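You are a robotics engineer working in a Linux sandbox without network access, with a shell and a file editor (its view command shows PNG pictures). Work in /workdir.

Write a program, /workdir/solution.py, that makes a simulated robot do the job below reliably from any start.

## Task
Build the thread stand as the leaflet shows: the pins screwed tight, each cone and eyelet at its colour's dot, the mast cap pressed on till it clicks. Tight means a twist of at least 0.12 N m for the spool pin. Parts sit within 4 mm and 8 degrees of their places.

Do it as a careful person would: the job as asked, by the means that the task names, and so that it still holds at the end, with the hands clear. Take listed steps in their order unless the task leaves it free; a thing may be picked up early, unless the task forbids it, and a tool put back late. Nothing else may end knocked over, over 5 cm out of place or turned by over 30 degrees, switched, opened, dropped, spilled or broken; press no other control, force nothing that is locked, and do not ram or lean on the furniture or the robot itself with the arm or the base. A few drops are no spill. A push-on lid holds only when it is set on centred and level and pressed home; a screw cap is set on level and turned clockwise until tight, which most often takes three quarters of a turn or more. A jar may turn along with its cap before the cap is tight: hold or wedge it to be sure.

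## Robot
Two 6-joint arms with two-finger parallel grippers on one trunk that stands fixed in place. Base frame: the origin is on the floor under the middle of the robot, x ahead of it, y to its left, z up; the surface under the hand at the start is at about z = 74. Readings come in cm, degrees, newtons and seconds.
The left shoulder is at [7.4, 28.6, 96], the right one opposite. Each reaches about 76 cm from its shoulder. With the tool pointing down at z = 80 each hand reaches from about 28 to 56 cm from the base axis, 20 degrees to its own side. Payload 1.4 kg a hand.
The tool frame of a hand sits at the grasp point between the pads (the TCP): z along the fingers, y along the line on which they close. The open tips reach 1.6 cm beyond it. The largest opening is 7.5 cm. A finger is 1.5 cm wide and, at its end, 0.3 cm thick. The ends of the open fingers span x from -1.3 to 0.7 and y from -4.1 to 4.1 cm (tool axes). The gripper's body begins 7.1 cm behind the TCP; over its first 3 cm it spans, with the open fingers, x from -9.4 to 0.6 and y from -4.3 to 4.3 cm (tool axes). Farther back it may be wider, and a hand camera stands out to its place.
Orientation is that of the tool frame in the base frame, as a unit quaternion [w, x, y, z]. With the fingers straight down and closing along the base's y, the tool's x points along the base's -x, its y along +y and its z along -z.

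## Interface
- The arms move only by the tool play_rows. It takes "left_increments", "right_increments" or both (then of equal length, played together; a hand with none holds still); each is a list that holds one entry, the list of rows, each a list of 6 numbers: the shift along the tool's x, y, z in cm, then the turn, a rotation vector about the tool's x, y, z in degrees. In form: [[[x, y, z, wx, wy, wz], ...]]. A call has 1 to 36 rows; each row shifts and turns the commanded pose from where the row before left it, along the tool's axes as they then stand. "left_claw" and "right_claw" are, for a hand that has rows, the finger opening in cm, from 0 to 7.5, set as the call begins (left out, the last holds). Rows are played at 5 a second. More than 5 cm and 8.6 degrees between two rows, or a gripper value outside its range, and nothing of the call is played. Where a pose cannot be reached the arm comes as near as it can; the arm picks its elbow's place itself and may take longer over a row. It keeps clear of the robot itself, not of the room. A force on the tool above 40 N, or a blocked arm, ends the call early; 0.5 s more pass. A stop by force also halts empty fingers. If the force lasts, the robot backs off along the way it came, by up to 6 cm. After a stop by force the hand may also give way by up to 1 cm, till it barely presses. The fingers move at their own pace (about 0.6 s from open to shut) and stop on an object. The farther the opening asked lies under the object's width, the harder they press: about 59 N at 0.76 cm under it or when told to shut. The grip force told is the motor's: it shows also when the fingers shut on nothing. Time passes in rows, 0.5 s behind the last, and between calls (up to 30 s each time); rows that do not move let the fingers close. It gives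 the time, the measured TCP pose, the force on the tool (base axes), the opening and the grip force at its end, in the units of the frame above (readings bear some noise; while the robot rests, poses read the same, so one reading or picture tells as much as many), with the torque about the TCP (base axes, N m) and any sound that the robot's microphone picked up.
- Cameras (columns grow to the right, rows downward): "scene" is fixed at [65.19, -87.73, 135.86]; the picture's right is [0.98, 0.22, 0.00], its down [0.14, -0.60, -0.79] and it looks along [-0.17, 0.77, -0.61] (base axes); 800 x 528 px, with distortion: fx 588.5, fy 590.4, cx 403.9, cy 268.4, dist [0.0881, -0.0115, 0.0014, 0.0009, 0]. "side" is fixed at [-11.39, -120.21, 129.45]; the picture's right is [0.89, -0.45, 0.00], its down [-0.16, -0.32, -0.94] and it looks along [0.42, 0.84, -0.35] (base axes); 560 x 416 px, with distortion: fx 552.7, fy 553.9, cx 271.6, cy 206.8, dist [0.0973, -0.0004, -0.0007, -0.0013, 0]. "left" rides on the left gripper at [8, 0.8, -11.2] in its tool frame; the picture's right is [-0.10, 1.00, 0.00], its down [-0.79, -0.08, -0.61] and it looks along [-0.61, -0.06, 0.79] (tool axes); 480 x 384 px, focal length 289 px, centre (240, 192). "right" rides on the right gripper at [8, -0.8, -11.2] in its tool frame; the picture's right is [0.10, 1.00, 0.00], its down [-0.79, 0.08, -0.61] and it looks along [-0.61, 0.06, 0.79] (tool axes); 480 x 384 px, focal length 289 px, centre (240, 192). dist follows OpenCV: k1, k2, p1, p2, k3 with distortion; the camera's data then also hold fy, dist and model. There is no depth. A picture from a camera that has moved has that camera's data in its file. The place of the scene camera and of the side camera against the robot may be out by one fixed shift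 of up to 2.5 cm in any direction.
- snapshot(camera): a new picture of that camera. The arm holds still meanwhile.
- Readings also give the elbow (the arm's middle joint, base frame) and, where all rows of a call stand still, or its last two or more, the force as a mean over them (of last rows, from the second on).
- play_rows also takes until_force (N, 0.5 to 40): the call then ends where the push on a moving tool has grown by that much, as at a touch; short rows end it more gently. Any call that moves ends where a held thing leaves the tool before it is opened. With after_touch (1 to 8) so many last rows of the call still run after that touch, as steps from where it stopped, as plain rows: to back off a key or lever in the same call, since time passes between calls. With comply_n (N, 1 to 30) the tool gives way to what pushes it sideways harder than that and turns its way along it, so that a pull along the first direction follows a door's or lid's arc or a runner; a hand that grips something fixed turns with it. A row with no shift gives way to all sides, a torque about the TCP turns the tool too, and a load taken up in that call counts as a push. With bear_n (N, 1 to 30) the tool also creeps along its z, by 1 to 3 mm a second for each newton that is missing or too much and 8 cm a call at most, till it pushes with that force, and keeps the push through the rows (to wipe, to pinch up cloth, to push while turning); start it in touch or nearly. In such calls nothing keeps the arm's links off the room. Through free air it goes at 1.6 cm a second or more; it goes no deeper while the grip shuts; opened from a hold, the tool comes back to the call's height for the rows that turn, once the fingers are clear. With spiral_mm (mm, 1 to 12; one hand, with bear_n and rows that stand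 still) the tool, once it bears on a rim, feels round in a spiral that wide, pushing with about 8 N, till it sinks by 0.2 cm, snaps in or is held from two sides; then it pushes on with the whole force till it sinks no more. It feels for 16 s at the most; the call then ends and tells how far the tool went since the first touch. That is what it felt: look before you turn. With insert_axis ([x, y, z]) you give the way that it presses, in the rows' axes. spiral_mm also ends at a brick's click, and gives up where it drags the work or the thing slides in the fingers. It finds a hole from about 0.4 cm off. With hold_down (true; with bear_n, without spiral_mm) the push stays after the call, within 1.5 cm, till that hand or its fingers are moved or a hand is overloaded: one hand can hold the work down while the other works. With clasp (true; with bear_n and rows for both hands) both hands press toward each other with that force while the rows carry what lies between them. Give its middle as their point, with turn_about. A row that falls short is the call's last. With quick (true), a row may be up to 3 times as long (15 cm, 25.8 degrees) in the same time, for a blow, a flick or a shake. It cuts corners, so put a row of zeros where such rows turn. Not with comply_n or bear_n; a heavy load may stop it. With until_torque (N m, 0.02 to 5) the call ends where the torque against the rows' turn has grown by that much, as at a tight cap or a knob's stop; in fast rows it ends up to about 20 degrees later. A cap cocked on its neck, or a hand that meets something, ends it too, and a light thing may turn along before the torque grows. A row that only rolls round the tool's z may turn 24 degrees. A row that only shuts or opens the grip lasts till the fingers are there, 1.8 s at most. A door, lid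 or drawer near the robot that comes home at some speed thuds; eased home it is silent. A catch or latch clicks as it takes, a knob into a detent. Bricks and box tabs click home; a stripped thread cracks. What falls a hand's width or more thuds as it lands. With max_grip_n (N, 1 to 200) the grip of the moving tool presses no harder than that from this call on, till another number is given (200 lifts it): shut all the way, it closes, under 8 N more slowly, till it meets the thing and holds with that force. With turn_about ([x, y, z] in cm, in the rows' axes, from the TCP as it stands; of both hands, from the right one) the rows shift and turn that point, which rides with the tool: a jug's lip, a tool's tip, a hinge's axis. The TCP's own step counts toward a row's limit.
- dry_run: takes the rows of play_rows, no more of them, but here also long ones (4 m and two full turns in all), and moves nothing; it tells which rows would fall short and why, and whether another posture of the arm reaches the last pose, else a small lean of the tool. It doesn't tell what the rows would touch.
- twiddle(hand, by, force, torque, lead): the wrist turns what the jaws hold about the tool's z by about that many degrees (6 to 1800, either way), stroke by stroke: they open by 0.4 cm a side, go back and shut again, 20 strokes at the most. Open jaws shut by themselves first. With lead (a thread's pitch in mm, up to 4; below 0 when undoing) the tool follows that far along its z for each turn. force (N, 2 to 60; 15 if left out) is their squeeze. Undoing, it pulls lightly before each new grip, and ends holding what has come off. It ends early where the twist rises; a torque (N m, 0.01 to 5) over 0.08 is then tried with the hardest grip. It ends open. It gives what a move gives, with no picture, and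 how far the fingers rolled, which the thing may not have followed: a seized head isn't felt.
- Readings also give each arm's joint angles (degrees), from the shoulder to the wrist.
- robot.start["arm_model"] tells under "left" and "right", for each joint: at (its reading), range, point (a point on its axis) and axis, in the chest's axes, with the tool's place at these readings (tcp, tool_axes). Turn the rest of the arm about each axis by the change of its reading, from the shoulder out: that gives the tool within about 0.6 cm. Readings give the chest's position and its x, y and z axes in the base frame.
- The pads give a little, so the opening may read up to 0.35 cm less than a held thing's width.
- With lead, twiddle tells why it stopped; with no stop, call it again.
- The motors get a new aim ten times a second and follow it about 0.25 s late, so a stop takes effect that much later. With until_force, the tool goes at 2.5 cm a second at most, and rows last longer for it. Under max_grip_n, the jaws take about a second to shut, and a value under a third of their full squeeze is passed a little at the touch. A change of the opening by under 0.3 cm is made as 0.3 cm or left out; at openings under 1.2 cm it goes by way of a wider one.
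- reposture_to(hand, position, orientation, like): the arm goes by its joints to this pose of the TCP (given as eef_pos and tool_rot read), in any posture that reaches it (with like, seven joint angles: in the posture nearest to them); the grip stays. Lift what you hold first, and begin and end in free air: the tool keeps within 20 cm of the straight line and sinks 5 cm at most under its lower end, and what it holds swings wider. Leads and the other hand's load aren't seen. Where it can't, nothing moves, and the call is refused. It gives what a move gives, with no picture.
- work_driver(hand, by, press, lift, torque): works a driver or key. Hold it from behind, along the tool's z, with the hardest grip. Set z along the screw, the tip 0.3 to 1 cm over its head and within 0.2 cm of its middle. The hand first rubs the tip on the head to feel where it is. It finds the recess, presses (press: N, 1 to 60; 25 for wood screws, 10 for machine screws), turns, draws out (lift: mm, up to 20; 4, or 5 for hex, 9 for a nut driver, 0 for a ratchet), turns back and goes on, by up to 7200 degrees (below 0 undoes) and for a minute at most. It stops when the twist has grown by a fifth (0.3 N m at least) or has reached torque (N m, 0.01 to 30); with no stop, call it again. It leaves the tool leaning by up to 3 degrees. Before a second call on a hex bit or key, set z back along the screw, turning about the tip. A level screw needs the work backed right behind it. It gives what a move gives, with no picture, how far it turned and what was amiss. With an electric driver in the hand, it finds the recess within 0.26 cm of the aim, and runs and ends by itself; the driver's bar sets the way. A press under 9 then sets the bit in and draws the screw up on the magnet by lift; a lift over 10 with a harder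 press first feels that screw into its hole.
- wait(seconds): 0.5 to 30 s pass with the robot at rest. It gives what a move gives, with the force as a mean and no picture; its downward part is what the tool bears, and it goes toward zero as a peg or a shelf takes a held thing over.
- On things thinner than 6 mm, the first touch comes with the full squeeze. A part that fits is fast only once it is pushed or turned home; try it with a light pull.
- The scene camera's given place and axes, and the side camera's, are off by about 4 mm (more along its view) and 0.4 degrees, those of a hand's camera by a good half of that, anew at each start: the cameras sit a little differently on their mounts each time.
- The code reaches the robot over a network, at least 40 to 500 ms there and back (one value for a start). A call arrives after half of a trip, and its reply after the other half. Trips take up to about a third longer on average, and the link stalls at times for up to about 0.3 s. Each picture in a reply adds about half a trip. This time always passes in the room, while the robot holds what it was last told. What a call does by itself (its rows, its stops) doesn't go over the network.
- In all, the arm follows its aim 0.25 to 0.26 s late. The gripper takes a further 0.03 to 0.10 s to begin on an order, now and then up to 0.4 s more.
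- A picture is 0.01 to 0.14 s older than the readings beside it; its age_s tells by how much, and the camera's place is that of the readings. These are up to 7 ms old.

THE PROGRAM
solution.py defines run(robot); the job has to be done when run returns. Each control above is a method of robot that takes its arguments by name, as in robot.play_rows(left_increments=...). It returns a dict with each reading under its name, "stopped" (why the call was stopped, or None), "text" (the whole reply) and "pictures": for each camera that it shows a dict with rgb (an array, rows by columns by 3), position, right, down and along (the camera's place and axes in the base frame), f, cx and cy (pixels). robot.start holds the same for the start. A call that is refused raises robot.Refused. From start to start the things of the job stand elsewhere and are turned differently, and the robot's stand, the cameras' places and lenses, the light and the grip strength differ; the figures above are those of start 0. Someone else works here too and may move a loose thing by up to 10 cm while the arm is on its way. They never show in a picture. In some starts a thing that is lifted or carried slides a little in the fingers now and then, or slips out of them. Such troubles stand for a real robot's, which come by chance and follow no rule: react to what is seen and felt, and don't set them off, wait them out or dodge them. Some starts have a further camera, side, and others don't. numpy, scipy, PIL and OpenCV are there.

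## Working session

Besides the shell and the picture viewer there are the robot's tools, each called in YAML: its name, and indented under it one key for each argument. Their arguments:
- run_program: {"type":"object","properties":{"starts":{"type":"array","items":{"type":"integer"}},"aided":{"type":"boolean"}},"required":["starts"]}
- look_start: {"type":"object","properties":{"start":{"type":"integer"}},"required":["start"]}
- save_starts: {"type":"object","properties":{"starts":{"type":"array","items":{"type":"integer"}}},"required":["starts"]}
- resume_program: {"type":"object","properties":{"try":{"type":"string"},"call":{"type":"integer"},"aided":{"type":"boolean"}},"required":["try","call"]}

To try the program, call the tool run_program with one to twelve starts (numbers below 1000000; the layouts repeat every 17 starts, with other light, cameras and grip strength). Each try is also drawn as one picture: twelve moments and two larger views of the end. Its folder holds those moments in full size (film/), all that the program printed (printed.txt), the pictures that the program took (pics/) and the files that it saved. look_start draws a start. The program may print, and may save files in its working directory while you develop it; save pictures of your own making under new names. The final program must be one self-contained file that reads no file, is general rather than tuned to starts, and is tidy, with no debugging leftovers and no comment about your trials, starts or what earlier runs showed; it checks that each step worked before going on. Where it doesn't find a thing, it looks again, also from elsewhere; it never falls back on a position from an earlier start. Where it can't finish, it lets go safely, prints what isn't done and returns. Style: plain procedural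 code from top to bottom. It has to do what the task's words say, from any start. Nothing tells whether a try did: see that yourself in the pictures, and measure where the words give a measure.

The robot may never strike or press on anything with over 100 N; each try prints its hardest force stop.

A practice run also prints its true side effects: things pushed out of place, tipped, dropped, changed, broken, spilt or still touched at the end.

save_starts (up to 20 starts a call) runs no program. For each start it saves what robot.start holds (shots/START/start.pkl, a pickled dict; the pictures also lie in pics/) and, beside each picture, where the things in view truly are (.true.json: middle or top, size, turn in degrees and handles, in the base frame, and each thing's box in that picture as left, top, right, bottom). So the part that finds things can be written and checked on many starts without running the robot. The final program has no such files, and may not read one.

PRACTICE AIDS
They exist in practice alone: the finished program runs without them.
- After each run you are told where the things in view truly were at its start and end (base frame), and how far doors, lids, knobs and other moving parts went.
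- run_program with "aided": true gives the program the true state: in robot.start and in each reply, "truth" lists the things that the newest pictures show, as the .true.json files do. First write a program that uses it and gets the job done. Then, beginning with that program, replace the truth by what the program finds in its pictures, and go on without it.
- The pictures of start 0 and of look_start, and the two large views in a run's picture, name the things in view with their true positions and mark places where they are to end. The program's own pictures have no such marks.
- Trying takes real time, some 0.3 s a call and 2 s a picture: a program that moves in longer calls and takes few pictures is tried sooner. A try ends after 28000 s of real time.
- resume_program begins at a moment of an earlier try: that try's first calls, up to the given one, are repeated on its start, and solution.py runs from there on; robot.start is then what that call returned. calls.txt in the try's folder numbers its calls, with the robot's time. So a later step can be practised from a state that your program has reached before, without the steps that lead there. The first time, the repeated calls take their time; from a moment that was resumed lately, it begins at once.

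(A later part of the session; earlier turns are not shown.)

```bash
cd /workdir; cat src/h_do.py | head -520
```

```text
# ---------------------------------------------------------------- looking for a part again

def survey(hand, shift=(0, 0, 0)):
    """Pictures of the hand's half of the table."""
    return [watch(hand, np.array([x, y * SIDE[hand], TABLE]) + shift, distance, tilt)
            for x, y, tilt, distance in ((32, 45, -3, 36), (44, 38, 8, 38), (58, 54, 24, 42), (66, 33, 26, 42),
                                         (64, 8, 26, 42), (46, 6, 10, 38), (31, -4, -6, 36), (32, 22, -6, 36))]


def watch(hand, target, distance, tilt, aside=0):
    """A picture of a place, taken as nearly as wished as the arm and the room allow."""
    options = [(aim(hand, target, distance + d, .6 * bearing(hand, target) + aside + a, tilt + t),
                abs(d) / 2 + abs(a) / 10 + abs(t) / 3)
               for d in (-6, 0, 6, 12) for a in (-30, 0, 30) for t in range(-12, 49, 6)]
    poses = np.array([T for T, _ in options])
    costs = np.array([cost for _, cost in options]) + .3 * awkwardness(hand, poses)
    body, points = hand_body(0), obstacles()
    for i in np.argsort(costs)[:np.isfinite(costs).sum()]:
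        if over_table(poses[i], body) > 15 and gaps(hand, joints_for(hand, poses[i]), body, points).min() > 2.5:
            travel(hand, poses[i], claw=0)
            break
    return look(hand)


def look_down_on(hand, p, distance, aside=0):
    return watch(hand, p, distance, np.clip(norm(p[:2] - shoulder(hand)[:2]) - 32, -5, 40), aside)


def views_around(p):
    hands = [hand for hand in SIDE if p[1] * SIDE[hand] > -8]
    return [look_down_on(hand, p, 34, aside)
            for hand in hands for aside in ((0,), (-30, 30))[len(hands) == 1]]


def without(view, parts):
    """A view in which the edges of the base and of the given parts are wiped out."""
    known = np.zeros(view['mask'].shape, np.uint8)
    for u, v in marks(view, BASE, inv(view['eye']) @ state['base']['pose'])[1].astype(int):
        cv2.circle(known, (u, v), 4, 1, -1)
    for p in parts:
        known |= silhouette(view, SHAPES[p['kind']], inv(view['eye']) @ p['pose'], 3)
    steel = (known == 0) & ~silhouette(view, BASE, inv(view['eye']) @ state['base']['pose'], 4)
    return dict(view, directions=edge_directions(view) * (known == 0)[..., None], grey=greyness(view) * steel)


def spot(part, views, allowed):
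    """Finds a part on the allowed cells of the table or of the base's plate. Tells whether it is there."""
    kind, others = part['kind'], [p for p in state['parts'] if p is not part and p is not state['base']]
    bare, wiped = bare_table(views, state['bare']), [without(view, others) for view in views]
    on_plate = distance_map(points_of([state['base']])) < .5
    top = (state['table'] | state['bare']) & WITHIN_REACH
    free = allowed & top & (distance_map(points_of(others)) > .5)
    if kind == 'guide':
        found = find_guide(wiped, top & ~on_plate & (distance_map(points_of(others)) > .5))
    else:
        taken = cv2.dilate((~bare).astype(np.uint8), np.ones((3, 3))) > 0
        found = candidates(wiped, kind, rests_of(kind, 3), free & taken & ~on_plate, 14)
        for p in found if kind == 'pin' else []:
            p['score'] *= standing_free(p, others + [state['base']], bare)
        inside = cv2.erode(on_plate.astype(np.uint8), np.ones((7, 7))) > 0
        found += [dict(p, score=.8 * p['score']) for p in candidates(wiped, kind, rests_of(kind, 3), free & inside, 5, 1.6)]
    for p in found:
        if 'colour' in part:
            p['score'] *= min(1, 2 * painted(views, kind, p['pose'], part['colour']))
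        p['score'] *= (np.mean(apart(p, others) < .7) < .3) * top[distance_map(points_of([p])) < .6].mean() ** 3
    if kind in IN_RACK:
        for rack in find_rack(views, allowed & top)[:1]:
            P = rack['pose'] @ IN_RACK[kind]
            found.append(dict(kind=kind, pose=P, rack=rack['pose'], score=1.3 * likeness(best_views(views, P[:3, 3], 6), kind, P)))
    for p in found:
        p['score'] *= .6 ** sum(norm(centre(p) - place) < 1 for place in part.get('missed', []))
    best = max(found, key=lambda p: p['score'], default=dict(score=0))
    note('spot', kind, [(centre(p).round(1).tolist(), round(float(p['pose'][2, 2]), 1), round(float(p['score']), 2)) for p in sorted(found, key=lambda p: -p['score'])[:3]])
    if best['score'] < .17:
        return False
    part.update(pose=best['pose'], spotted=True, racked='rack' in best)
    if part['racked'] and not loose('rack'):
        state['parts'].append(dict(kind='rack', racked=True))
    for p in state['parts']:
        if part['racked'] and p.get('racked'):
            p['pose'] = best['rack'] @ IN_RACK.get(p['kind'], np.eye(4))
    return True


def seek(part):
    """Looks for a part that is not where it was thought to be: near by, and then everywhere."""
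    views = views_around(centre(part)) if part['pose'].any() else []
    if views and spot(part, views, norm((GRID - centre(part))[..., :2]) < 14):
        return
    for shift in ((0, 0, 0), (5, -8, 0)):
        views += [view for hand in SIDE for view in survey(hand, shift)]
        if spot(part, views, WITHIN_REACH):
            return
    raise RuntimeError(f"the {part['kind']} can't be found")


def stand(target=None):
    """The shape of what is built, in the base's frame. With a target, all else only hides things."""
    return sum((posed(SHAPES[p['kind']], p['seat'], target is None or p is target)
                for p in state['parts'] if 'seat' in p), [])


def fix(part, seat):
    part.update(seat=seat, pose=state['base']['pose'] @ seat)


def move_stand(B):
    state['base']['pose'] = upright(*B[:2, 3], heading(B[:, 0]))
    for part in [p for p in state['parts'] if 'seat' in p]:
        fix(part, part['seat'])


def see_stand(view, guess, search, in_front=()):
    return locate([view], stand() + list(in_front), guess, np.array([.5, .5, .15, .3, .3, 1.3]) * search, search)


def find_stand():
    """Measures anew where the base stands."""
    guess = state['base']['pose']
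    for attempt in range(3):
        views = views_around(guess[:3, 3]) if attempt < 2 else survey('left') + survey('right')
        guess = (attempt and find_base(views) or [guess])[0]
        seen = [see_stand(view, guess, 2.5) for view in best_views(views, guess[:3, 3], 3)]
        seen = [see_stand(view, B, 1) for view, (B, _) in zip(best_views(views, guess[:3, 3], 3), seen)]
        note('stand', [(untwist(inv(guess) @ B).round(2).tolist(), round(float(m), 2)) for B, m in seen])
        seen = [B for B, match in seen if match > .6]
        if seen:
            return move_stand(np.mean(seen, 0))
    raise RuntimeError("the base can't be found")


# ---------------------------------------------------------------- handling parts

def let_go(part, rise):
    hand = part['hand']
    grip(hand, max(part['grasp']['across'], width(hand)) + 1.4)
    del part['held']
    state['told'][hand] = read_pose(hand)
    lift(hand, rise)


def dropped(part):
    """Tells whether the hand has lost its part; if so, the part is looked for."""
    if holding(part):
        return False
    below = here(part['hand']) @ part['held']
    note('DROPPED', part['kind'], below[:3, 3], F(part['hand']))
    part['pose'] = shifted(below, (TABLE - below[2, 3]) * Z)
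    let_go(part, 7)
    seek(part)
    return True


def reach_down(move):
    """Looks at a part from above and lowers the open hand round it. Tells whether it was where it was thought to be."""
    part, hand, g = move['part'], move['hand'], move['grasp']
    kind, G = part['kind'], move['turn'] @ g['pose']
    above = shifted(part['pose'] @ G, rise_over(kind, part['pose'], part['pose'] @ G) * Z)
    _, down, along = apply(inv(above @ state['mount'][hand]), part['pose'][:3, 3])
    views = [] if down > -.55 * along or kind == 'base' else [look_down_on(hand, centre(part), 26)]
    travel(hand, above, claw=g['opening'])
    views.append(look(hand))
    turn = dict(base=2, guide=6).get(kind, 6 * (part['pose'][2, 2] < .9))
    P, match = locate(views, SHAPES[kind], part['pose'], [.6, .6, .12, 0, 0, turn], 2)
    note('take', kind, hand, len(views), untwist(inv(part['pose']) @ P)[[0, 1, 2, 4, 5]], match, likeness(views, kind, P))
    off = norm((P - part['pose'])[:2, 3])
    least = .2 if part.pop('spotted', False) and off < .6 else .3
    if likeness(views, kind, P) < least or part.get('racked') and off > 1.2:
        part.setdefault('missed', []).append(centre(part))
        find_stand() if kind == 'base' else seek(part)
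        return False
    part['pose'] = shifted(P, (part['pose'] - P)[2, 3] * Z)
    if off > 1.2 or not np.isfinite(awkwardness(hand, P @ G)):
        return False
    T = P @ G
    straight(hand, shifted(T, 1.8 * Z), step=1.5)
    settle(hand, shifted(T, 1.8 * Z), .1)
    straight(hand, shifted(T, -.2 * Z * (g['across'] < 1)), step=.7)
    held = inv(here(hand)) @ P @ move['turn']
    part.update(hand=hand, grasp=g, held=shifted(held, -(held @ g['pose'])[1, 3] * Y), missed=[], racked=False)
    note(' down', (here(hand) - T)[:3, 3], F(hand))
    return True


def take(move):
    """Picks a part up. Tells whether that worked; if not, the part's place has been looked up anew."""
    if not reach_down(move):
        return False
    squeeze(move['hand'], SQUEEZE[move['part']['kind']])
    if holding(move['part']):
        lift(move['hand'], 4.5)
    return not dropped(move['part'])


def look_in_hand(part):
    """Measures how a part lies in the hand, where it may have slid or pivoted. Gives the picture and the match."""
    view, C, kind = look(part['hand']), tool_in_camera(part['hand']), part['kind']
    shape, T = (HELD_GUIDE if kind == 'guide' else SHAPES[kind]), view['eye'] @ C
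    axis = part['held'][:3, 2] * [1, 0, 1] / norm(part['held'][::2, 2])
    A = pose(R=np.c_[np.cross(Y, axis), Y, axis])

    def refine(held):
        x, match, _ = fit([(view, shape, lambda x: C @ A @ twist(x) @ inv(A) @ held)],
                          [.25, .08, .15, 1.5, 3, 1.5], 5)
        return match, A @ twist(x) @ inv(A) @ held

    match, held = refine(part['held'])
    if match < .65:
        slides = np.array([(x, 0, z) for x in np.arange(-1.6, 1.7, .1) for z in np.arange(-1.6, 1.7, .1)])
        pivoted = [twist([0, 0, 0, 0, a, 0]) @ part['held'] for a in range(-40, 41, 4)]
        scores = np.array([rating([on_edges(view, shape, T @ H, slides @ T[:3, :3].T)]) for H in pivoted])
        scores *= 1 - .05 * norm(slides) ** 2
        others = [refine(shifted(pivoted[k], slides[scores[k].argmax()])) for k in np.argsort(-scores.max(1))[:4]]
        other = max(others, key=lambda option: option[0])
        if other[0] > max(match + .15, .6):
            match, held = other
    note(' held', untwist(held @ inv(part['held'])), match)
    if match > .3:
        part['held'] = held
    return view


def fits_at(part, T):
    """Whether the hand that holds a part can stand at T."""
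    hand = part['hand']
    return (np.isfinite(awkwardness(hand, T))
            and gaps(hand, joints_for(hand, T), hand_body(width(hand)), obstacles(part)).min() > -.2)


def set_down(move):
    part, hand, P = move['part'], move['hand'], move['place']
    T = P @ move['grasp']['pose']
    travel(hand, shifted(T, 3.5 * Z), part)
    if not dropped(part):
        look_in_hand(part)
        if fits_at(part, P @ inv(part['held'])):
            T = P @ inv(part['held'])
        T = shifted(T, (points_of([dict(part, pose=P)])[:-1, 2].min()
                        - apply(T @ part['held'], SKINS[part['kind']])[:, 2].min()) * Z)
        straight(hand, shifted(T, 1.5 * Z), step=1)
        straight(hand, shifted(T, -.2 * Z), step=.5)
        note(' set', (here(hand) - T)[:3, 3], F(hand))
        straight(hand, shifted(T, (here(hand) - T)[2, 3] * Z))
        part['pose'] = P
        let_go(part, rise_over(part['kind'], P, T))


def loose(*kinds):
    return [p for p in state['parts'] if p['kind'] in kinds and 'seat' not in p]


def put_aside(parts, keep_off=np.zeros((0, 3)), by=0):
    """Moves the first of the parts that can be moved to a free place, clear by so much of the points keep_off."""
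    for part in parts:
        move = plan_move(part, shunned=distance_map(np.r_[keep_off, [[0, 0, 0]]]) < by)
        if move['cost'] < np.inf:
            note('aside', part['kind'], move['cost'], centre(part), move['place'][:3, 3])
            if 'held' in part or take(move):
                set_down(move)
            return
    raise RuntimeError('there is no room to work')


def make_room(part, seat):
    """Clears away a neighbour of a part that can't be got at, or of its seat."""
    ends = [part, dict(part, pose=seat)]
    near = sorted((p for p in loose(*MOVABLE) if p is not part), key=lambda p: apart(p, ends).min())
    put_aside([p for p in near if apart(p, ends).min() < 12], points_of(ends)[:-1], 12)


def fetch(parts, seat, rise, hold=None):
    """Gets one of the parts into a hand in a way that suits its seat, and tells the move that is left."""
    doubtful = list(parts)
    for _ in range(16):
        move = min((plan_move(part, seat, rise, hold) for part in parts), key=lambda m: m['cost'])
        if move['cost'] == np.inf:
            seek(doubtful.pop()) if doubtful else make_room(parts[0], seat)
            continue
        note('move', move['cost'], move['last'], centre(move['part']).round(), move['place'][:3, 3].round(), round(np.degrees(np.arccos(-move['grasp']['pose'][2, 2]))))
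        if take(move):
            if move['last']:
                return move
            set_down(move)
    raise RuntimeError(f"the {parts[0]['kind']} could not be picked up")


# ---------------------------------------------------------------- drawing the base nearer

def overreach(B):
    """By how much the farthest stud or the socket lies beyond the reach at which they can be worked on."""
    places = apply(B, np.r_[STUDS, [SOCKET]])[:, :2]
    return (np.min([norm(places - shoulder(hand)[:2]) for hand in SIDE], 0) - [61, 61, 61, 61, 58.5]).max()


def best_pull():
    """The best hand, grasp and way in which to draw the base, and the parts that are in that way."""
    base, B, best = state['base'], state['base']['pose'], (np.inf,)
    things = [(p, points_of([p])[:-1]) for p in state['parts'] if p is not base] + [(dict(kind=None), state['strange'])]
    costs = hold_costs('base', B, rise=3)[0, :, 0]
    for k in np.argsort(costs)[:min(14, np.isfinite(costs).sum())]:
        hand, g = holds_of('base')[k]
        for aside in (-20, 0, 20):
            way = -rot(Z, bearing(hand, apply(B, SOCKET)) + aside)[:, 0] * min(overreach(B) + 2.5, 7)
            stages = [shifted(B, share * way) for share in (0, .5, 1)]
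            swept = cKDTree(np.concatenate([apply(P, SKINS['base'])[:, :2] for P in stages]))
            postures = [joints_for(hand, P @ g['pose']) for P in stages]
            in_way = [p for p, points in things if len(points) and (
                swept.query(points[:, :2])[0].min() < 2.2
                or min(gaps(hand, q, g['body'], points)[:-1].min() for q in postures) < 1)]
            cost = (costs[k] + awkwardness(hand, stages[2] @ g['pose']) + abs(aside) / 20 + 1.5 * overreach(stages[2])
                    + sum(2 if p['kind'] in MOVABLE else np.inf for p in in_way))
            if cost < best[0]:
                best = cost, hand, g, way, in_way
    return best


def draw_base():
    """Draws the base toward an arm, eased off the table by its socket, till all of it is within reach."""
    base = state['base']
    for _ in range(16):
        cost, *pull = best_pull() if overreach(base['pose']) > 0 else [np.inf]
        if cost == np.inf:
            return
        hand, g, way, in_way = pull
        note('pull', cost, hand, g['across'], way, [p['kind'] for p in in_way], overreach(base['pose']))
        if in_way:
            length = (overreach(base['pose']) + 9) / norm(way)
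            put_aside(in_way, np.concatenate([points_of([base]) + share * way for share in np.linspace(0, length, 4)]), 1)
        elif reach_down(dict(part=base, hand=hand, grasp=g, turn=np.eye(4))):
            T = here(hand)
            squeeze(hand, SQUEEZE['base'])
            if holding(base) and straight(hand, shifted(T, 2.4 * Z), step=.6):
                note(' lifted', (here(hand) - T)[:3, 3], F(hand))
                straight(hand, shifted(T, way + 2.4 * Z), step=.5)
            note(' pulled', (here(hand) - T)[:3, 3], F(hand))
            if holding(base):
                straight(hand, shifted(T, (here(hand) - T)[:3, 3] * [1, 1, 0]), step=.5)
                base['pose'] = shifted(base['pose'], (here(hand) - T)[:3, 3] * [1, 1, 0])
            let_go(base, 5)
            find_stand()
            report(base)


# ---------------------------------------------------------------- screwing

def best_stroke(seat):
    """The worth, the hand, the grasp and the headings, clockwise, with which a nut is best turned at its seat."""
    headings, points, best = np.arange(175, -180, -5), obstacles(), (-np.inf,)
    for hand in SIDE:
        for g in NUT_GRASPS:
            poses = pose(seat[:3, 3] + .3 * Z, rot(Z, headings)) @ g['pose']
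            cost = np.maximum(awkwardness(hand, poses), awkwardness(hand, shifted(poses, Z)))
            fine = [c < 7 and gaps(hand, joints_for(hand, T), g['body'], points).min() > .5 for T, c in zip(poses, cost)]
            for run in np.split(np.arange(len(headings)), np.flatnonzero(np.diff(fine)) + 1):
                worth = min(5 * (len(run) - 1), 190) - 20 * g['cost'] - 5 * np.mean(cost[run])
                if fine[run[0]] and len(run) > 12 and worth > best[0]:
                    easy = run[(cost + awkwardness(hand, shifted(poses, 3 * Z)))[run[:-min(len(run) - 3, 18)]].argmin()]
                    best = worth, hand, g, headings[run[0]], headings[easy], headings[run[-1]]
    return best


def arc(hand, axis, G, start, end, step=7.5):
    """The path of a tool that holds a thing by G and turns it about an upright axis."""
    return list(joints_for(hand, pose(axis, rot(Z, np.linspace(start, end, int(abs(end - start) / step) + 2)[1:])) @ G))


def start_thread(part, T, last):
    """Sets the nut on its stud and turns it. Tells whether a light pull then fails to lift it."""
    hand, P, G = part['hand'], T @ part['held'], inv(part['held'])
    start = heading(P[:, 0])
    end = max(last, start - 110)
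    straight(hand, shifted(T, .1 * Z), step=.5)
    note(' on', (here(hand) - T)[:3, 3], F(hand))
    play(hand, arc(hand, P[:3, 3] + .2 * Z, G, start, end))
    low = here(hand)
    note(' turn', (here(hand) @ inv(G) - P)[:3, 3], F(hand))
    straight(hand, shifted(told(hand), 1.7 * Z), step=.4)
    note(' pull', (here(hand) @ inv(G) - P)[:3, 3], F(hand))
    if (here(hand) - low)[2, 3] < .75:
        straight(hand, shifted(told(hand), -1.35 * Z), step=.4)
        return True
    play(hand, arc(hand, P[:3, 3] + 2.2 * Z, G, end, start))
    return False


def tighten(part, T, first, easy, last):
    """Turns a started nut, stroke by stroke, till the twist rises and the fingers slip. Tells whether it did."""
    hand, g = part['hand'], part['grasp']
    axis, G = (T @ part['held'])[:3, 3] + .55 * Z, g['pose']
    stops = np.linspace(first, last, int(np.ceil((first - last) / 60)) + 1)
    felt, turned, tight = [], 0, False

    def swing_back(to):
        grip(hand, g['opening'])
        state['told'][hand] = read_pose(hand)
        play(hand, arc(hand, axis, G, first - (first + 20 - heading((here(hand) @ inv(G))[:, 0])) % 360 + 20, to, 16), quick=True)

    def turn(start, end):
        through = play(hand, arc(hand, axis, G, start, end)) and holding(part)
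        felt.append(state['reply'][hand + '_wrist_torque'][2])
        return through

    while not tight and turned < 3300:
        swing_back(first)
        settle(hand, pose(axis, rot(Z, first)) @ G, .1)
        squeeze(hand, SQUEEZE['pin'])
        for start, end in zip(stops, stops[1:]):
            turned += start - end
            axis[2] -= (start - end) / 3600 * (turned < 2000)
            if not turn(start, end + 12 * (turned > 1650)):
                break
            if turned > 1650:
                if not turn(end + 12, end):
                    break
                rises = np.sort(felt)[::-1] - np.median(felt)
                tight = rises[3] > .13 or rises[1] > .13 and rises[0] > .2
                if tight:
                    break
            across = here(hand)[:3, 1] * [1, 1, 0]
            axis += .3 * across * (across @ ((here(hand) @ inv(G))[:3, 3] - axis))
    note(' felt', turned, axis - (T @ part['held'])[:3, 3], (100 * np.array(felt)).round().astype(int).tolist(), F(hand))
    swing_back(easy)
    return tight


# ---------------------------------------------------------------- fitting parts

# For each kind: the height over its seat at which it meets its partner, from which it is lined up,
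# and at which to feel whether it goes on.
ENTRIES = dict(pin=(.9, 3, ()), holder=(6.6, 7.8, (5.6, 4.5, 3.4, 2.3, 1.1, -.2)),
               cone=(6.3, 7.5, (5.2, 3.1, 1.5, -.2)), tube=(2.8, 4, (1.9, -.2)),
               extension=(2.4, 3.6, (1.5, -.3)), guide=(2.2, 3.3, (1.4, .6, -.3)), cap=(.8, 2, (-.1,)))
SLIDES_FROM = dict(holder=4.5, cone=3.1)        # from here on these find their seats by their own weight
# Aims round the place that the picture shows: along the camera's view, in which it tells least, across, and turned.
TRIES = ((0, 0, 0), (0, 0, 0), (-.16, 0, 0), (.16, 0, 0), (-.32, 0, 0), (.32, 0, 0), (0, .14, 0), (0, -.14, 0),
         (.08, 0, 8), (.08, 0, -8), (-.08, 0, 8), (-.08, 0, -8), (-.16, .15, 0), (.16, -.15, 0), (-.16, -.15, 0),
         (.16, .15, 0), (-.48, 0, 0), (.48, 0, 0), (0, 0, 15), (0, 0, -15))


def seen_shift(view, part, target, point):
    """How far from where it is thought to be a picture shows a point of the target that a held part fits on."""
    B = state['base']['pose']
    in_front = posed(SHAPES[part['kind']], inv(B) @ true_tool(view['hand'], view['q']) @ part['held'], False)
    seen, match = see_stand(view, B, 1, in_front)
    seen = seen if match > .35 else B
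    closer, fine = locate([view], stand(target) + in_front, seen, [.15, .15, .1, 0, 0, 0], reaches=(5, 4, 2.5, 1.5))
    note(' target', apply(seen @ inv(B), point) - point, match, apply(closer @ inv(B), point) - point, fine)
    return apply((closer if fine > .4 else seen) @ inv(B), point) - point


def line_up(part, target, P):
    """The tool's pose that puts a held part at P, as seen from just above. None if the part has slid too far."""
    hand, (entry, rise, _) = part['hand'], ENTRIES[part['kind']]
    for _ in range(3):
        view = look_in_hand(part)
        T = shifted(P, seen_shift(view, part, target, P[:3, 3] + entry * Z)) @ inv(part['held'])
        if not fits_at(part, T):
            return None
        off = untwist(inv(here(hand)) @ shifted(T, rise * Z))
        if norm(off[:3]) < .7 and norm(off[3:]) < 4:
            break
        straight(hand, shifted(T, rise * Z), step=1)
    return T


def slide_down(hand, T, levels):
    """Lowers the tool level by level over T; tells the last level that it reached before anything held it up."""
    reached = np.inf
    for z in levels:
        straight(hand, shifted(T, z * Z), step=.4)
        if height_over(hand, T) > max(z, 0) + .65:
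            note('  BLOCKED', z, (here(hand) - T)[:3, 3], height_over(hand, T), F(hand)[:14])
            break
        reached = z
    return reached


def press_home(hand, T):
    """Pushes straight down at T, harder and harder. Tells whether a click was heard."""
    for _ in range(30):
        lower = joints_for(hand, shifted(T, (height_over(hand, T) - .4) * Z))
        through = play(hand, [inverse(hand, state['told'][hand]) + .8 * (lower - loaded_joints(hand))])
        note('  press', (true_tool(hand, loaded_joints(hand)) - T)[:3, 3], F(hand)[:14])
        if any(sound in str(state['reply'].get('heard')) for sound in ('snap', 'click')):
            return True
        if not through or state['reply'][hand + '_wrist_force'][2] > 34:
            break
    return False


def engage(part, target, P, stroke):
    """Tries a held part on its target till it goes on. Gives the tool's pose at the seat, or None."""
    hand, kind = part['hand'], part['kind']
    entry, rise, levels = ENTRIES[kind]
    for along, across, turn in TRIES:
        T = line_up(part, target, P @ upright(0, 0, turn, 0)) if holding(part) else None
        if T is None:
            if turn:
                continue
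            break
        T = shifted(T, along * np.cross(T[:3, 1], Z) + across * T[:3, 1])
        straight(hand, shifted(T, (entry + .45) * Z), step=.5)
        settle(hand, shifted(T, (entry + .45) * Z), .08)
        if kind == 'pin':
            home = start_thread(part, T, stroke[-1])
        else:
            home = slide_down(hand, T, levels) <= SLIDES_FROM.get(kind, 0) and (kind != 'cap' or press_home(hand, T))
        if home and holding(part):
            return T
        straight(hand, shifted(T, rise * Z), step=.7)


def sits(part):
    """Looks whether a part sits in its place, and whether the base has stayed where it was."""
    p, B = centre(part), state['base']['pose']
    tilt = np.clip(norm(p[:2] - shoulder(part['hand'])[:2]) - 27, 15, 40)
    for aside in (0, 30, -30):
        view = watch(part['hand'], (p + B[:3, 3]) / 2 if p[2] < 90 else p - 4 * Z, 32, tilt, aside)
```

```bash
cd /workdir; sed -n 520,570p src/h_do.py; cat src/i_job.py; cat src/x_dev.py src/t22.py src/t23.py
```

```text
        view = watch(part['hand'], (p + B[:3, 3]) / 2 if p[2] < 90 else p - 4 * Z, 32, tilt, aside)
        seen, match = see_stand(view, B, 1)
        P, fine = locate([view], stand(part), seen, [.15, .15, .4, 0, 0, 0])
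        note(' sits', untwist(inv(B) @ seen)[[0, 1, 2, 5]], match, (P - seen)[:3, 3], fine)
        if match < .45 or norm((seen - B)[:2, 3]) > .6:
            find_stand()
        elif match > .7 and abs(heading((inv(B) @ seen)[:, 0])) > .6:
            move_stand(seen)
        B = state['base']['pose']
        if fine > .35:
            return True
    return False


def put_on(parts, target, place):
    """Fits one of the parts on the target, at a place on the base, and checks that it is there."""
    kind = parts[0]['kind']
    for _ in range(6):
        seat, rise, hold, stroke = state['base']['pose'] @ pose(place), ENTRIES[kind][1], None, None
        if kind == 'pin':
            _, *found = best_stroke(seat)
            if not found:
                raise RuntimeError('a stud is out of reach')
            hold, stroke = found[:2], found[2:]
            note('stroke', hold[0], hold[1]['cost'] * 15, *stroke)
        move = fetch(parts, seat, rise, hold)
        part, hand = move['part'], move['hand']
        P = pose(seat[:3, 3], rot(Z, stroke[1])) if stroke else move['place']
        travel(hand, shifted(P, rise * Z) @ inv(part['held']), part)
        T = engage(part, target, P, stroke)
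        if T is None and (holding(part) or kind not in SLIDES_FROM or norm((here(hand) @ part['held'] - P)[:2, 3]) > 1):
            if not dropped(part):
                put_aside([part])
            find_stand()
            continue
        if stroke:
            part['slack'] = not tighten(part, T, *stroke)
        elif T is not None:
            straight(hand, shifted(T, max(height_over(hand, T) - .1, 0) * Z), step=.7)
        let_go(part, rise_over(kind, P, P @ inv(part['held'])))
        fix(part, pose(place))
        if sits(part):
            report(part)
            return
        del part['seat']
        seek(part)
    raise RuntimeError(f'the {kind} would not go on')


# ---------------------------------------------------------------- the job

def map_table(views):
    """Notes where the parts and the free table are, and what else stands in the way."""
    parts = find_parts(views, state['base'])
    for rack in [p for p in parts if p['kind'] == 'full_rack']:
        rack.update(kind='rack', racked=True)
        parts += [dict(kind=kind, pose=rack['pose'] @ T, racked=True) for kind, T in IN_RACK.items()]
    cones = [p for p in parts if p['kind'] == 'cone']
    shares = [[painted(best_views(views, centre(p), 4), 'cone', p['pose'], c) for c in COLOURS] for p in cones]
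    for i, j in zip(*linear_sum_assignment(np.reshape(shares, (-1, 4)), maximize=True)):
        cones[i]['colour'] = COLOURS[j]
    state['parts'] = parts
    state['table'] = state['bare'] | (distance_map(points_of(parts)) < 3) & spanned(state['bare'])
    state['table'] &= GRID[..., 0] > min(centre(p)[0] for p in parts) - 2.5
    known = state['table'] | (distance_map(points_of(parts)) < 4.5)
    inside = cv2.distanceTransform((~known).astype(np.uint8), cv2.DIST_L2, 5) * CELL
    odd = (inside > 1) & (GRID[..., 0] > 55)
    state['strange'] = (GRID + np.minimum(1.6 * inside, 30)[..., None] * Z)[::2, ::2][odd[::2, ::2]]


def get_bearings():
    """Calibrates the arms on the base and maps the table."""
    fingers, views = {}, []
    for hand in SIDE:
        travel(hand, parking(hand))
        fingers[hand] = max((measure_fingers(hand) for _ in range(2)), key=lambda m: m[1])
    for shift in ((0, 0, 0), (5, -8, 0), (5, 8, 0)):
        views += [view for hand in SIDE for view in survey(hand, shift)]
        found = find_base(views)
        if found:
            break
    else:
        raise RuntimeError("the base can't be found")
    base, sightings = found[0], [found[1]]
    base = calibrate(fingers, sightings, bundle(fingers, sightings, base))
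    views += [view for view, _ in sightings[1:]]
    for view in views:
        view['eye'] = true_camera(view['hand'], view['q'])
    sightings = [(view, measure_base(view, base, 1)) for view in views
                 if in_sight(view, [apply(base, SKINS['base'])]).mean() > .7]
    state['base'] = dict(kind='base', pose=bundle(fingers, sightings, base), seat=np.eye(4))
    note('fingers', [round(m[1], 2) for m in fingers.values()], 'sightings', np.array([m[1] for _, m in sightings]))
    for hand in SIDE:
        note(hand, state['arm'][hand]['error'][:11], np.std([untwist(inv(pose(base[:3, 3])) @ true_camera(hand, v['q']) @ m[0] @ inv(state['base']['pose']) @ pose(base[:3, 3])) for v, m in sightings if v['hand'] == hand and m[1] > .7], 0))
    for view in views:
        view['eye'] = true_camera(view['hand'], view['q'])
    map_table(views)
    if len(state['parts']) < 18:
        map_table([view for hand in SIDE for view in survey(hand, (5, -8, 0))] + [view for view, _ in sightings])
    for kind, places in SEATS.items():
        for colour in COLOURS[:len(places)]:
            if sum(p.get('colour', colour) == colour for p in loose(kind)) < (1 if kind == 'cone' else len(places)):
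                part = dict(kind=kind, pose=np.zeros((4, 4)), **dict(colour=colour) if kind == 'cone' else {})
                seek(part)
                state['parts'].append(part)


def built(kind, place):
    """The part of a kind that sits at a place on the base, if any."""
    return next((p for p in state['parts'] if p['kind'] == kind and 'seat' in p
                 and norm((p['seat'][:3, 3] - place)[:2]) < 1), None)


def build():
    """Fits the parts in the leaflet's order: the hardest stud first, else the handiest part."""
    for kind, under in dict(pin=None, holder='pin', cone='pin', tube=None, extension='tube', guide='extension',
                            cap='extension').items():
        while True:
            jobs = [([p for p in loose(kind) if p.get('colour', colour) == colour], built(under, place) or state['base'], place)
                    for colour, place in zip(COLOURS, SEATS[kind]) if not built(kind, place)]
            if not jobs:
                break
            if kind == 'pin':
                jobs.sort(key=lambda job: best_stroke(state['base']['pose'] @ pose(job[2]))[0])
            if kind == 'cone':
                jobs.sort(key=lambda job: plan_move(job[0][0], state['base']['pose'] @ pose(job[2]), 7.5)['cost'])
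            put_on(*jobs[0])


def clear_hands():
    """Lays down or lets go of what a hand still holds, and takes both hands away from the work."""
    for part in [p for p in state['parts'] if 'held' in p]:
        try:
            put_aside([part])
        except (RuntimeError, state['robot'].Refused):
            if 'held' in part:
                let_go(part, 8)
    if state['busy']:
        travel(state['busy'], parking(state['busy']))


def run(robot):
    begin(robot)
    try:
        get_bearings()
        draw_base()
        build()
    except (RuntimeError, robot.Refused) as trouble:
        print('Stopped:', trouble)
    clear_hands()
    left = [f'{count} x {kind}' for kind, places in SEATS.items()
            if (count := sum(not built(kind, place) for place in places))]
    left += ['a pin is not felt to be tight'] * any(p.get('slack') for p in state['parts'])
    print('Not done: ' + ', '.join(left) if left else 'The thread stand is built.')
import pickle, time, os, glob
np.set_printoptions(precision=2,suppress=True,linewidth=200)
TAG=['']; T0=time.time(); NOTES=open('notes.txt','a',buffering=1)
def fmt(a): return f'{a:.2f}' if isinstance(a,(float,np.floating)) else str(a)
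def note(*a): print(*map(fmt,a),file=NOTES)
_command=command
def command(name,**kw):
    r=_command(name,**kw)
    if 'truth' in r: state['truth']=r['truth']
    e={k:str(v)[:110] for k,v in r.items() if not k.startswith(('hardest','stops so','left_','right_','chest','text','pictures','truth','time')) and 'joints allow' not in k and v is not None}
    if e: note('  !!',r['time'],e)
    return r
def look(hand,tag=None):
    r=state['robot'].snapshot(camera=hand); p=r['pictures'][hand]
    if 'truth' in r: state['truth']=r['truth']
    import inspect
    e=dict(cam=hand,tag=tag or TAG[0] or inspect.stack()[1].function,pic=p,r={k:v for k,v in state['reply'].items() if k not in('text','pictures','truth')},truth=r.get('truth'),
           error={h:state['arm'][h]['error'].copy() for h in SIDE},mount=state['mount'],parts=[{k:v for k,v in p.items() if k!='grasp'} for p in state['parts']])
    with open('log.pkl','ab') as f: pickle.dump(e,f)
    state['n']=state.get('n',0)+1
    if e['tag'] not in('survey','calibrate','watch','measure_fingers'): note(f"   [{state['n']-1} {e['tag']} t={state['reply']['time']:.0f}]")
    if hand in SIDE: return make_view(hand,p,width(hand))
def save_state(name): pickle.dump({k:v for k,v in state.items() if k not in('robot','reply','lays','n','resumed')},open(f'{name}.pkl','wb'))
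def load_state(robot,path):
    state.update(pickle.load(open(glob.glob(path)[0],'rb'))); state.update(robot=robot,reply=robot.start,lays={})
    state['told']={h:read_pose(h) for h in SIDE}
def start_no(): return int(os.getcwd().split('start')[-1])
def F(hand):
    r=state['reply']; return f"F={np.array(r[hand+'_wrist_force']).round().astype(int)} M={r[hand+'_wrist_torque']} w={width(hand)} g={r[hand+'_grasp_force']:.0f}"
def truth_near(kind,p):
    L=[t for t in state.get('truth') or [] if t['name'].split()[-1]==kind]
    if L:
        t=min(L,key=lambda t:norm(np.array(t['centre'][:2])-p[:2])); return (np.array(t['centre'])-p).round(2),t['yaw'],t['tilt']
def report(part):
    t=state['reply']['time']; note('DONE',part['kind'],f't={t:.1f} real={time.time()-T0:.0f}',truth_near(part['kind'],centre(part))); save_state(f's{t:.1f}')
def guarded(fn):
    import traceback
    try: fn()
    except Exception: note(traceback.format_exc()); print(traceback.format_exc()[-400:])
def resume(robot):
    t=robot.start['time']; n=start_no()
    c=sorted(glob.glob(f'/workdir/runs/*_start{n}/s{t:.1f}.pkl'))
    mapped=len(c)==0 or len([p for p in pickle.load(open(c[-1],'rb'))['parts'] if 'seat' in p])<2 and n<34 and t<155
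    load_state(robot,f'/workdir/v/s{n}.pkl' if mapped else c[-1]); state['base']=state['parts'][0]; return True
_run=run; _begin=begin; _bearings=get_bearings
def begin(robot): state['resumed']=robot.start['time']>0 and resume(robot); state['resumed'] or _begin(robot)
def get_bearings():
    if not state['resumed']: _bearings(); grip('left',0); note('MAPPED',len(state['parts']),state['reply']['time']); save_state(f"s{state['reply']['time']:.1f}")
def run(robot): guarded(lambda:_run(robot))
_travel=travel; RNG=np.random.default_rng(start_no()); DROP=dict(pin=.12,holder=.3,cone=.35,tube=.4,extension=.4,guide=.3,cap=.5)
def travel(hand,T,part=None,claw=None):
    if part and not part.get('injected') and RNG.random()<DROP[part['kind']] and state['busy']==hand:
        part['injected']=True; state['told'][hand]=read_pose(hand)
        path=route(hand,joints_for(hand,T),hand_body(width(hand),part),obstacles(part))
        play(hand,path[:max(1,int(len(path)*RNG.uniform(.1,.75)))]); note('INJECT',part['kind'])
        grip(hand,width(hand)+2.5); squeeze(hand,SQUEEZE[part['kind']]); return
    _travel(hand,T,part,claw)
```

```bash
cd /workdir; cat src/g_plan.py; cat src/b_move.py; cat p6.py
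```

```text
# ---------------------------------------------------------------- keeping clear

# Balls round the hand (middle in the tool's frame, radius) that must keep off the robot's body.
HAND_BALLS = np.array([[8.9, 0, -13.1, 3.25], [4.8, 0, -14.2, 5.5], [-4.4, 2.26, -5.7, 7.27],
                       [-4.4, -2.26, -5.7, 7.27], [0, 0, 0, 4.75], [-4.4, 0, -16.6, 5]])


def body_gap(hand, q):
    """How far the hand stays from the trunk's beam and from its own arm's column."""
    p = (forward(hand, q) @ np.c_[HAND_BALLS[:, :3], np.ones(6)].T).swapaxes(-1, -2)[..., :3]
    beam = norm(p - np.clip(p, [-20, -42.3, 80.7], [14.45, 42.3, 85.2]))
    column = norm(p - np.clip(p, shoulder(hand) - 11 * Z, shoulder(hand) + 1.6 * Z)) - 3.5
    return (np.minimum(beam, column) - HAND_BALLS[:, 3]).min(-1)


def awkwardness(hand, T):
    """What it costs to stand at a pose: more near the joints' stops, infinite out of reach."""
    q = joints_for(hand, T, 2)
    room, gap = margin(q), body_gap(hand, q)
    cost = (6 / np.maximum(room, 1) + (25 / np.maximum(q[..., 2] - 13.8, 1)) ** 2 + (q[..., 4] / 60) ** 2
            + (q[..., 5] / 130) ** 2 + .7 * np.maximum(3 - gap, 0))
    return np.where((room > 1.5) & (gap > .8) & (T[..., 1, 3] * SIDE[hand] > -32), cost, np.inf)


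def obstacles(*but):
    return np.r_[points_of([p for p in state['parts'] if not any(p is other for other in but)]), state['strange']]


def over_table(T, body):
    return (T[..., 2, :3] @ body[1].reshape(-1, 3).T).min(-1) + T[..., 2, 3] - TABLE


def gaps(hand, q, body, points):
    """How far each piece of the hand and the arm stays from the points, and last how far from the table."""
    T, elbow, bend, wrist, motor = arm_points(hand, q + joint_errors(hand, q))
    balls = np.array([wrist, motor, bend, .75 * bend + .25 * elbow, .5 * bend + .5 * elbow])
    near = np.r_[points[norm(points - (T[:3, 3] + wrist) / 2) < 24], [[0, 0, 0]]]
    inside = body[0][..., :3] @ apply(inv(T), near).T + body[0][..., 3:]
    return np.r_[inside.max(1).min(1), norm(near - balls[:, None]).min(1) - 4.5,
                 min(over_table(T, body), balls[:, 2].min() - 4.5 - TABLE)]


def crowding(hand, T, rise, body, points):
    """What it costs to come straight down to a pose between the points."""
    d = np.min([gaps(hand, joints_for(hand, shifted(T, up * Z)), body, points)
                for up in np.linspace(0, rise, int(rise / 3) + 1)], 0)
    return np.inf if d.min() < .2 else (np.maximum(1.8 - d, 0) ** 2).sum() / 2


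def raised(hand, q, body):
    """The posture with the shoulder drawn back till the hand passes over the loose parts."""
    while over_table(true_tool(hand, q), body) < 15 and q[1] > -40:
        q = q + [0, -2, .7, 0, 0, 0]
    return q


def route(hand, goal, body, points):
    """A path of joint readings that passes over and between the parts."""
    def room(q):
        return min(gaps(hand, q, body, points).min(), body_gap(hand, q) - .5, margin(q) + 1)

    start = joints(hand)
    random = np.random.default_rng(0)
    (a, room_a), (b, room_b) = ((forward(hand, q)[:3, 3], room(q)) for q in (start, goal))
    best = -np.inf, None
    for attempt in range(-1 if norm(a - b) < 10 else 0, 120):
        vias = [raised(hand, q, body) for q in (start, goal)] if attempt >= 0 else []
        if attempt > 0:
            vias.insert(1, np.mean(vias, 0))
            vias = [q + min(attempt / 20, 1.5) * size * random.normal([0, -3, 3, -2, 0, 0], [6, 7, 9, 9, 5, 5])
                    for q, size in zip(vias, (1, 1.5, 1))]
        stops = [start] + vias + [goal]
        path = [q for p, r in zip(stops, stops[1:]) for q in swing(hand, p, r, 3)]
        spare = 0
        for q, p in zip(path, forward(hand, np.array(path))[:, :3, 3]):
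            spare = min(spare, room(q) - min(2.5, room_a + .15 * norm(p - a), room_b + .15 * norm(p - b)))
            if spare < best[0]:
                break
        best = max(best, (spare, path), key=lambda option: option[0])
        if best[0] > -.3:
            break
    return best[1]


def lift(hand, height):
    """Straight up, or as far up as the arm goes."""
    path = np.array(line(hand, told(hand), shifted(told(hand), height * Z), 1.5))
    play(hand, path[np.minimum.accumulate(np.minimum(margin(path), body_gap(hand, path))) > .4])


def holding(part):
    return abs(width(part['hand']) - part['grasp']['across']) < .2 * part['grasp']['across'] + .2


def travel(hand, T, part=None, claw=None):
    """Goes to a pose by a clear way, with the part that the hand holds, if any."""
    for other in SIDE:
        if other != hand and state['busy'] == other:
            travel(other, parking(other))
    body = hand_body(max(width(hand), claw or 0), part)
    for _ in range(3):
        state['told'][hand], state['busy'] = read_pose(hand), hand
        if play(hand, route(hand, joints_for(hand, T), body, obstacles(part)), claw) or part and not holding(part):
            break
        lift(hand, 3)


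# ---------------------------------------------------------------- choosing how to move a part

SPOTS = np.array([[x, y, TABLE] for x in np.arange(26, 62, 4.5) for y in np.arange(-45, 46, 4.5)])


def holds_of(kind):
    return [(hand, g) for hand in SIDE for g in GRASPS[kind]]


def turns_of(kind):
    return pose(R=rot(Z, np.array(SPINS[kind])))


def rise_over(kind, P, T):
    """How far the hand rises from T to have its tips well over a part at P."""
    return np.maximum(apply(P, SKINS[kind])[:, 2].max() + 3.5 - T[..., 2, 3], 4.5)


def hold_costs(kind, P, shifts=np.zeros((1, 3)), rise=None):
    """The costs of holding a part at shifts of a pose: by shift, by hand and grasp, and by spin."""
    costs = np.full((len(shifts), 2 * len(GRASPS[kind]), len(SPINS[kind])), np.inf, np.float32)
    for k, (hand, g) in enumerate(holds_of(kind)):
        T = P @ turns_of(kind) @ g['pose']
        usable = (abs(T[:, 2, 1]) < .1) & (over_table(shifted(T, shifts[0]), g['body']) > .3)
        if usable.any():
            T = T[usable]
            up = np.outer(rise_over(kind, P, T) if rise is None else np.full(len(T), rise), Z)
            low, high = (awkwardness(hand, (pose(shifts)[:, None] @ A).reshape(-1, 4, 4)) for A in (T, shifted(T, up)))
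            costs[:, k, usable] = (g['cost'] + .7 * low + .5 * high).reshape(len(shifts), -1)
    return costs


def free_places(part, points, shunned):
    """Poses at which a part can be laid down for a while, their tolls and their costs of holding."""
    kind = part['kind']
    if kind not in state['lays']:
        rests = rests_of(kind, 2)[::1 + (kind != 'guide')]
        state['lays'][kind] = (np.concatenate([shifted(rest, SPOTS) for rest in rests]),
                               np.concatenate([hold_costs(kind, rest, SPOTS) for rest in rests]))
    places, costs = state['lays'][kind]
    edge = cv2.distanceTransform((state['table'] & ~shunned).astype(np.uint8), cv2.DIST_L2, 5) * CELL
    cells = ((places[:, :2, :3] @ SKINS[kind][::3].T + places[:, :2, 3:]).swapaxes(1, 2) - GRID[0, 0, :2]) / CELL
    room = cv2.remap(np.minimum(edge - .5, distance_map(points)).astype(np.float32),
                     cells[..., ::-1].astype(np.float32), None, cv2.INTER_LINEAR).min(1)
    unsteady = np.where(places[:, 2, 2] < .9, 2, dict(tube=4, extension=20).get(kind, 0))
    tolls = 4 + .6 * np.maximum(5 - room, 0) + unsteady + norm(places[:, :2, 3] - centre(part)[:2]) / 40
    return places[room > 1.5], tolls[room > 1.5], costs[room > 1.5]


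def best_chain(costs, tolls, ends):
    """The cheapest moves (from, hold, to) from place 0 to one of the ends, and their cost."""
    total, came = np.r_[0, np.full(len(costs) - 1, np.inf)], np.zeros((len(costs), 2), int)
    for _ in range(4):
        lifted = total[:, None] + costs
        laid = lifted.min(0) + costs + tolls[:, None]
        hold, better = laid.argmin(1), laid.min(1) < total
        came[better] = np.c_[lifted.argmin(0)[hold], hold][better]
        total = np.minimum(total, laid.min(1))
    chain, place = [], ends[total[ends].argmin()]
    cost = total[place]
    while place and cost < np.inf:
        chain.insert(0, (*came[place], place))
        place = came[place][0]
    return chain, cost


def plan_move(part, seat=None, rise=0.0, hold=None, shunned=np.False_):
    """The next move of a part on its way to a seat, by way of free places where one grasp can't do it.

    With no seat the part only goes to a free place outside the shunned cells of the table.
    """
    kind, points = part['kind'], obstacles(part)
    holds, turns = holds_of(kind), turns_of(kind)
    places, tolls, costs = free_places(part, points, shunned)
    places, tolls = np.r_[[part['pose'], part['pose'] if seat is None else seat], places], np.r_[0, 0, tolls]
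    costs = np.r_[hold_costs(kind, places[0]), hold_costs(kind, places[1], rise=rise), costs] + 1.5
    for k, (hand, g) in enumerate(holds):
        if seat is None or hold and not (hand == hold[0] and g is hold[1]):
            costs[1, k] = np.inf
        if 'held' in part and not (hand == part['hand'] and g is part['grasp']):
            costs[0, k] = np.inf
    least, checked = costs.min(2), set()
    while True:
        chain, cost = best_chain(least, tolls, np.arange(2, len(places)) if seat is None else np.array([1]))
        stances = {(n, k, costs[n, k].argmin()) for a, k, b in chain for n in (a, b)}
        if stances <= checked:
            break
        for n, k, spin in stances - checked:
            T = places[n] @ turns[spin] @ holds[k][1]['pose']
            up = rise if n == 1 else rise_over(kind, places[n], T)
            costs[n, k, spin] += crowding(holds[k][0], T, up, holds[k][1]['body'], points) - 1.5
            least[n, k] = costs[n, k].min()
        checked |= stances
    if not chain:
        return dict(cost=np.inf)
    _, k, n = chain[0]
    return dict(cost=cost, part=part, hand=holds[k][0], grasp=holds[k][1], last=len(chain) == 1,
                turn=turns[costs[0, k].argmin()], place=places[n] @ turns[costs[n, k].argmin()])

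# ---------------------------------------------------------------- moving

def command(name, **arguments):
    state['reply'] = getattr(state['robot'], name)(**arguments)
    return state['reply']


def play(hand, path, claw=None, **options):
    """Leads the arm through joint readings, one a row, from where it was last told to be. Tells if it got through."""
    if claw is not None:
        options[hand + '_claw'] = float(np.clip(claw, 0, 7.5))
    poses = [state['told'][hand]] + [forward(hand, q) for q in path]
    rows = []
    for A, B in zip(poses, poses[1:]):
        pieces = 1 + int(max(norm(untwist(inv(A) @ B).reshape(2, 3)) / [4.9, 8.5]) / (3 if 'quick' in options else 1))
        step = untwist(inv(A) @ B) / pieces
        rows += [untwist(inv(twist(k * step)) @ twist((k + 1) * step)).tolist() for k in range(pieces)]
    state['told'][hand] = poses[-1]
    for i in range(0, len(rows), 36):
        if command('play_rows', **{hand + '_increments': [rows[i:i + 36]]}, **options)['stopped']:
            state['told'][hand] = read_pose(hand)
            return False
    return True


def told(hand):
    return true_tool(hand, inverse(hand, state['told'][hand]))


def loaded_joints(hand):
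    """The joint readings of a hand that pushes, with the bending that the motors don't see."""
    q = joints(hand)
    return q - [.3, .3, .35, .14, .14, .14] * (inverse(hand, state['told'][hand]) - q)


def height_over(hand, T):
    return (true_tool(hand, loaded_joints(hand)) - T)[2, 3]


def line(hand, A, B, step=3.0):
    d = untwist(inv(A) @ B)
    n = int(max(1, np.ceil(norm(d[:3]) / step), np.ceil(norm(d[3:]) / 6)))
    return [joints_for(hand, A @ twist(d * k / n)) for k in range(1, n + 1)]


def swing(hand, qa, qb, step=4.0):
    """A path that is straight in the joints."""
    poses = forward(hand, np.linspace(qa, qb, 21))
    rows = inv(poses[:-1]) @ poses[1:]
    turns = np.degrees(Rotation.from_matrix(rows[:, :3, :3]).magnitude())
    count = int(20 * max(norm(rows[:, :3, 3]).max() / step, turns.max() / 8)) + 1
    return list(np.linspace(qa, qb, count + 1)[1:])


def straight(hand, T, step=3.0, **options):
    return play(hand, line(hand, told(hand), T, step), **options)


def settle(hand, T, within=0.05):
    for _ in range(3):
        off = untwist(inv(here(hand)) @ T)
        if norm(off[:3]) < within and norm(off[3:]) < 0.5:
            break
        state['told'][hand] = read_pose(hand)
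        straight(hand, T)


def grip(hand, opening):
    play(hand, [inverse(hand, state['told'][hand])] * 2, claw=opening)


def squeeze(hand, force):
    play(hand, [inverse(hand, state['told'][hand])] * 2, claw=0, max_grip_n=force)
from q30 import *
run='034_start42'; L=load(run); e=L[55]; set_state(run,e); dev.note=print
B=state['base']['pose']; print('base',B[:3,3],heading(B[:,0]))
part=loose('pin')[0]; print(centre(part),[ (p['kind'],centre(p).round(1).tolist(),apart(part,[p]).min().round(1)) for p in state['parts'] if p is not part and apart(part,[p]).min()<10])
place=[p for p in SEATS['pin'] if not built('pin',p)][0]; seat=B@pose(place); s=best_stroke(seat); print(seat[:3,3],s[0],s[1],s[2]['cost']*15)
c=hold_costs('pin',part['pose'])[0]; H=holds_of('pin'); pts=obstacles(part)
for k,(h,g) in enumerate(H):
    if np.isfinite(c[k]).any():
        cr=[crowding(h,T,rise_over('pin',part['pose'],T),g['body'],pts) for sp in range(24) if np.isfinite(c[k,sp]) for T in [part['pose']@turns_of('pin')[sp]@g['pose']]]
        print(h,round(np.degrees(np.arccos(-g['pose'][2,2]))),g['across'],c[k].min().round(1),len(cr),np.isfinite(cr).sum())
print(plan_move(part,seat,3,s[1:3])['cost'])
```

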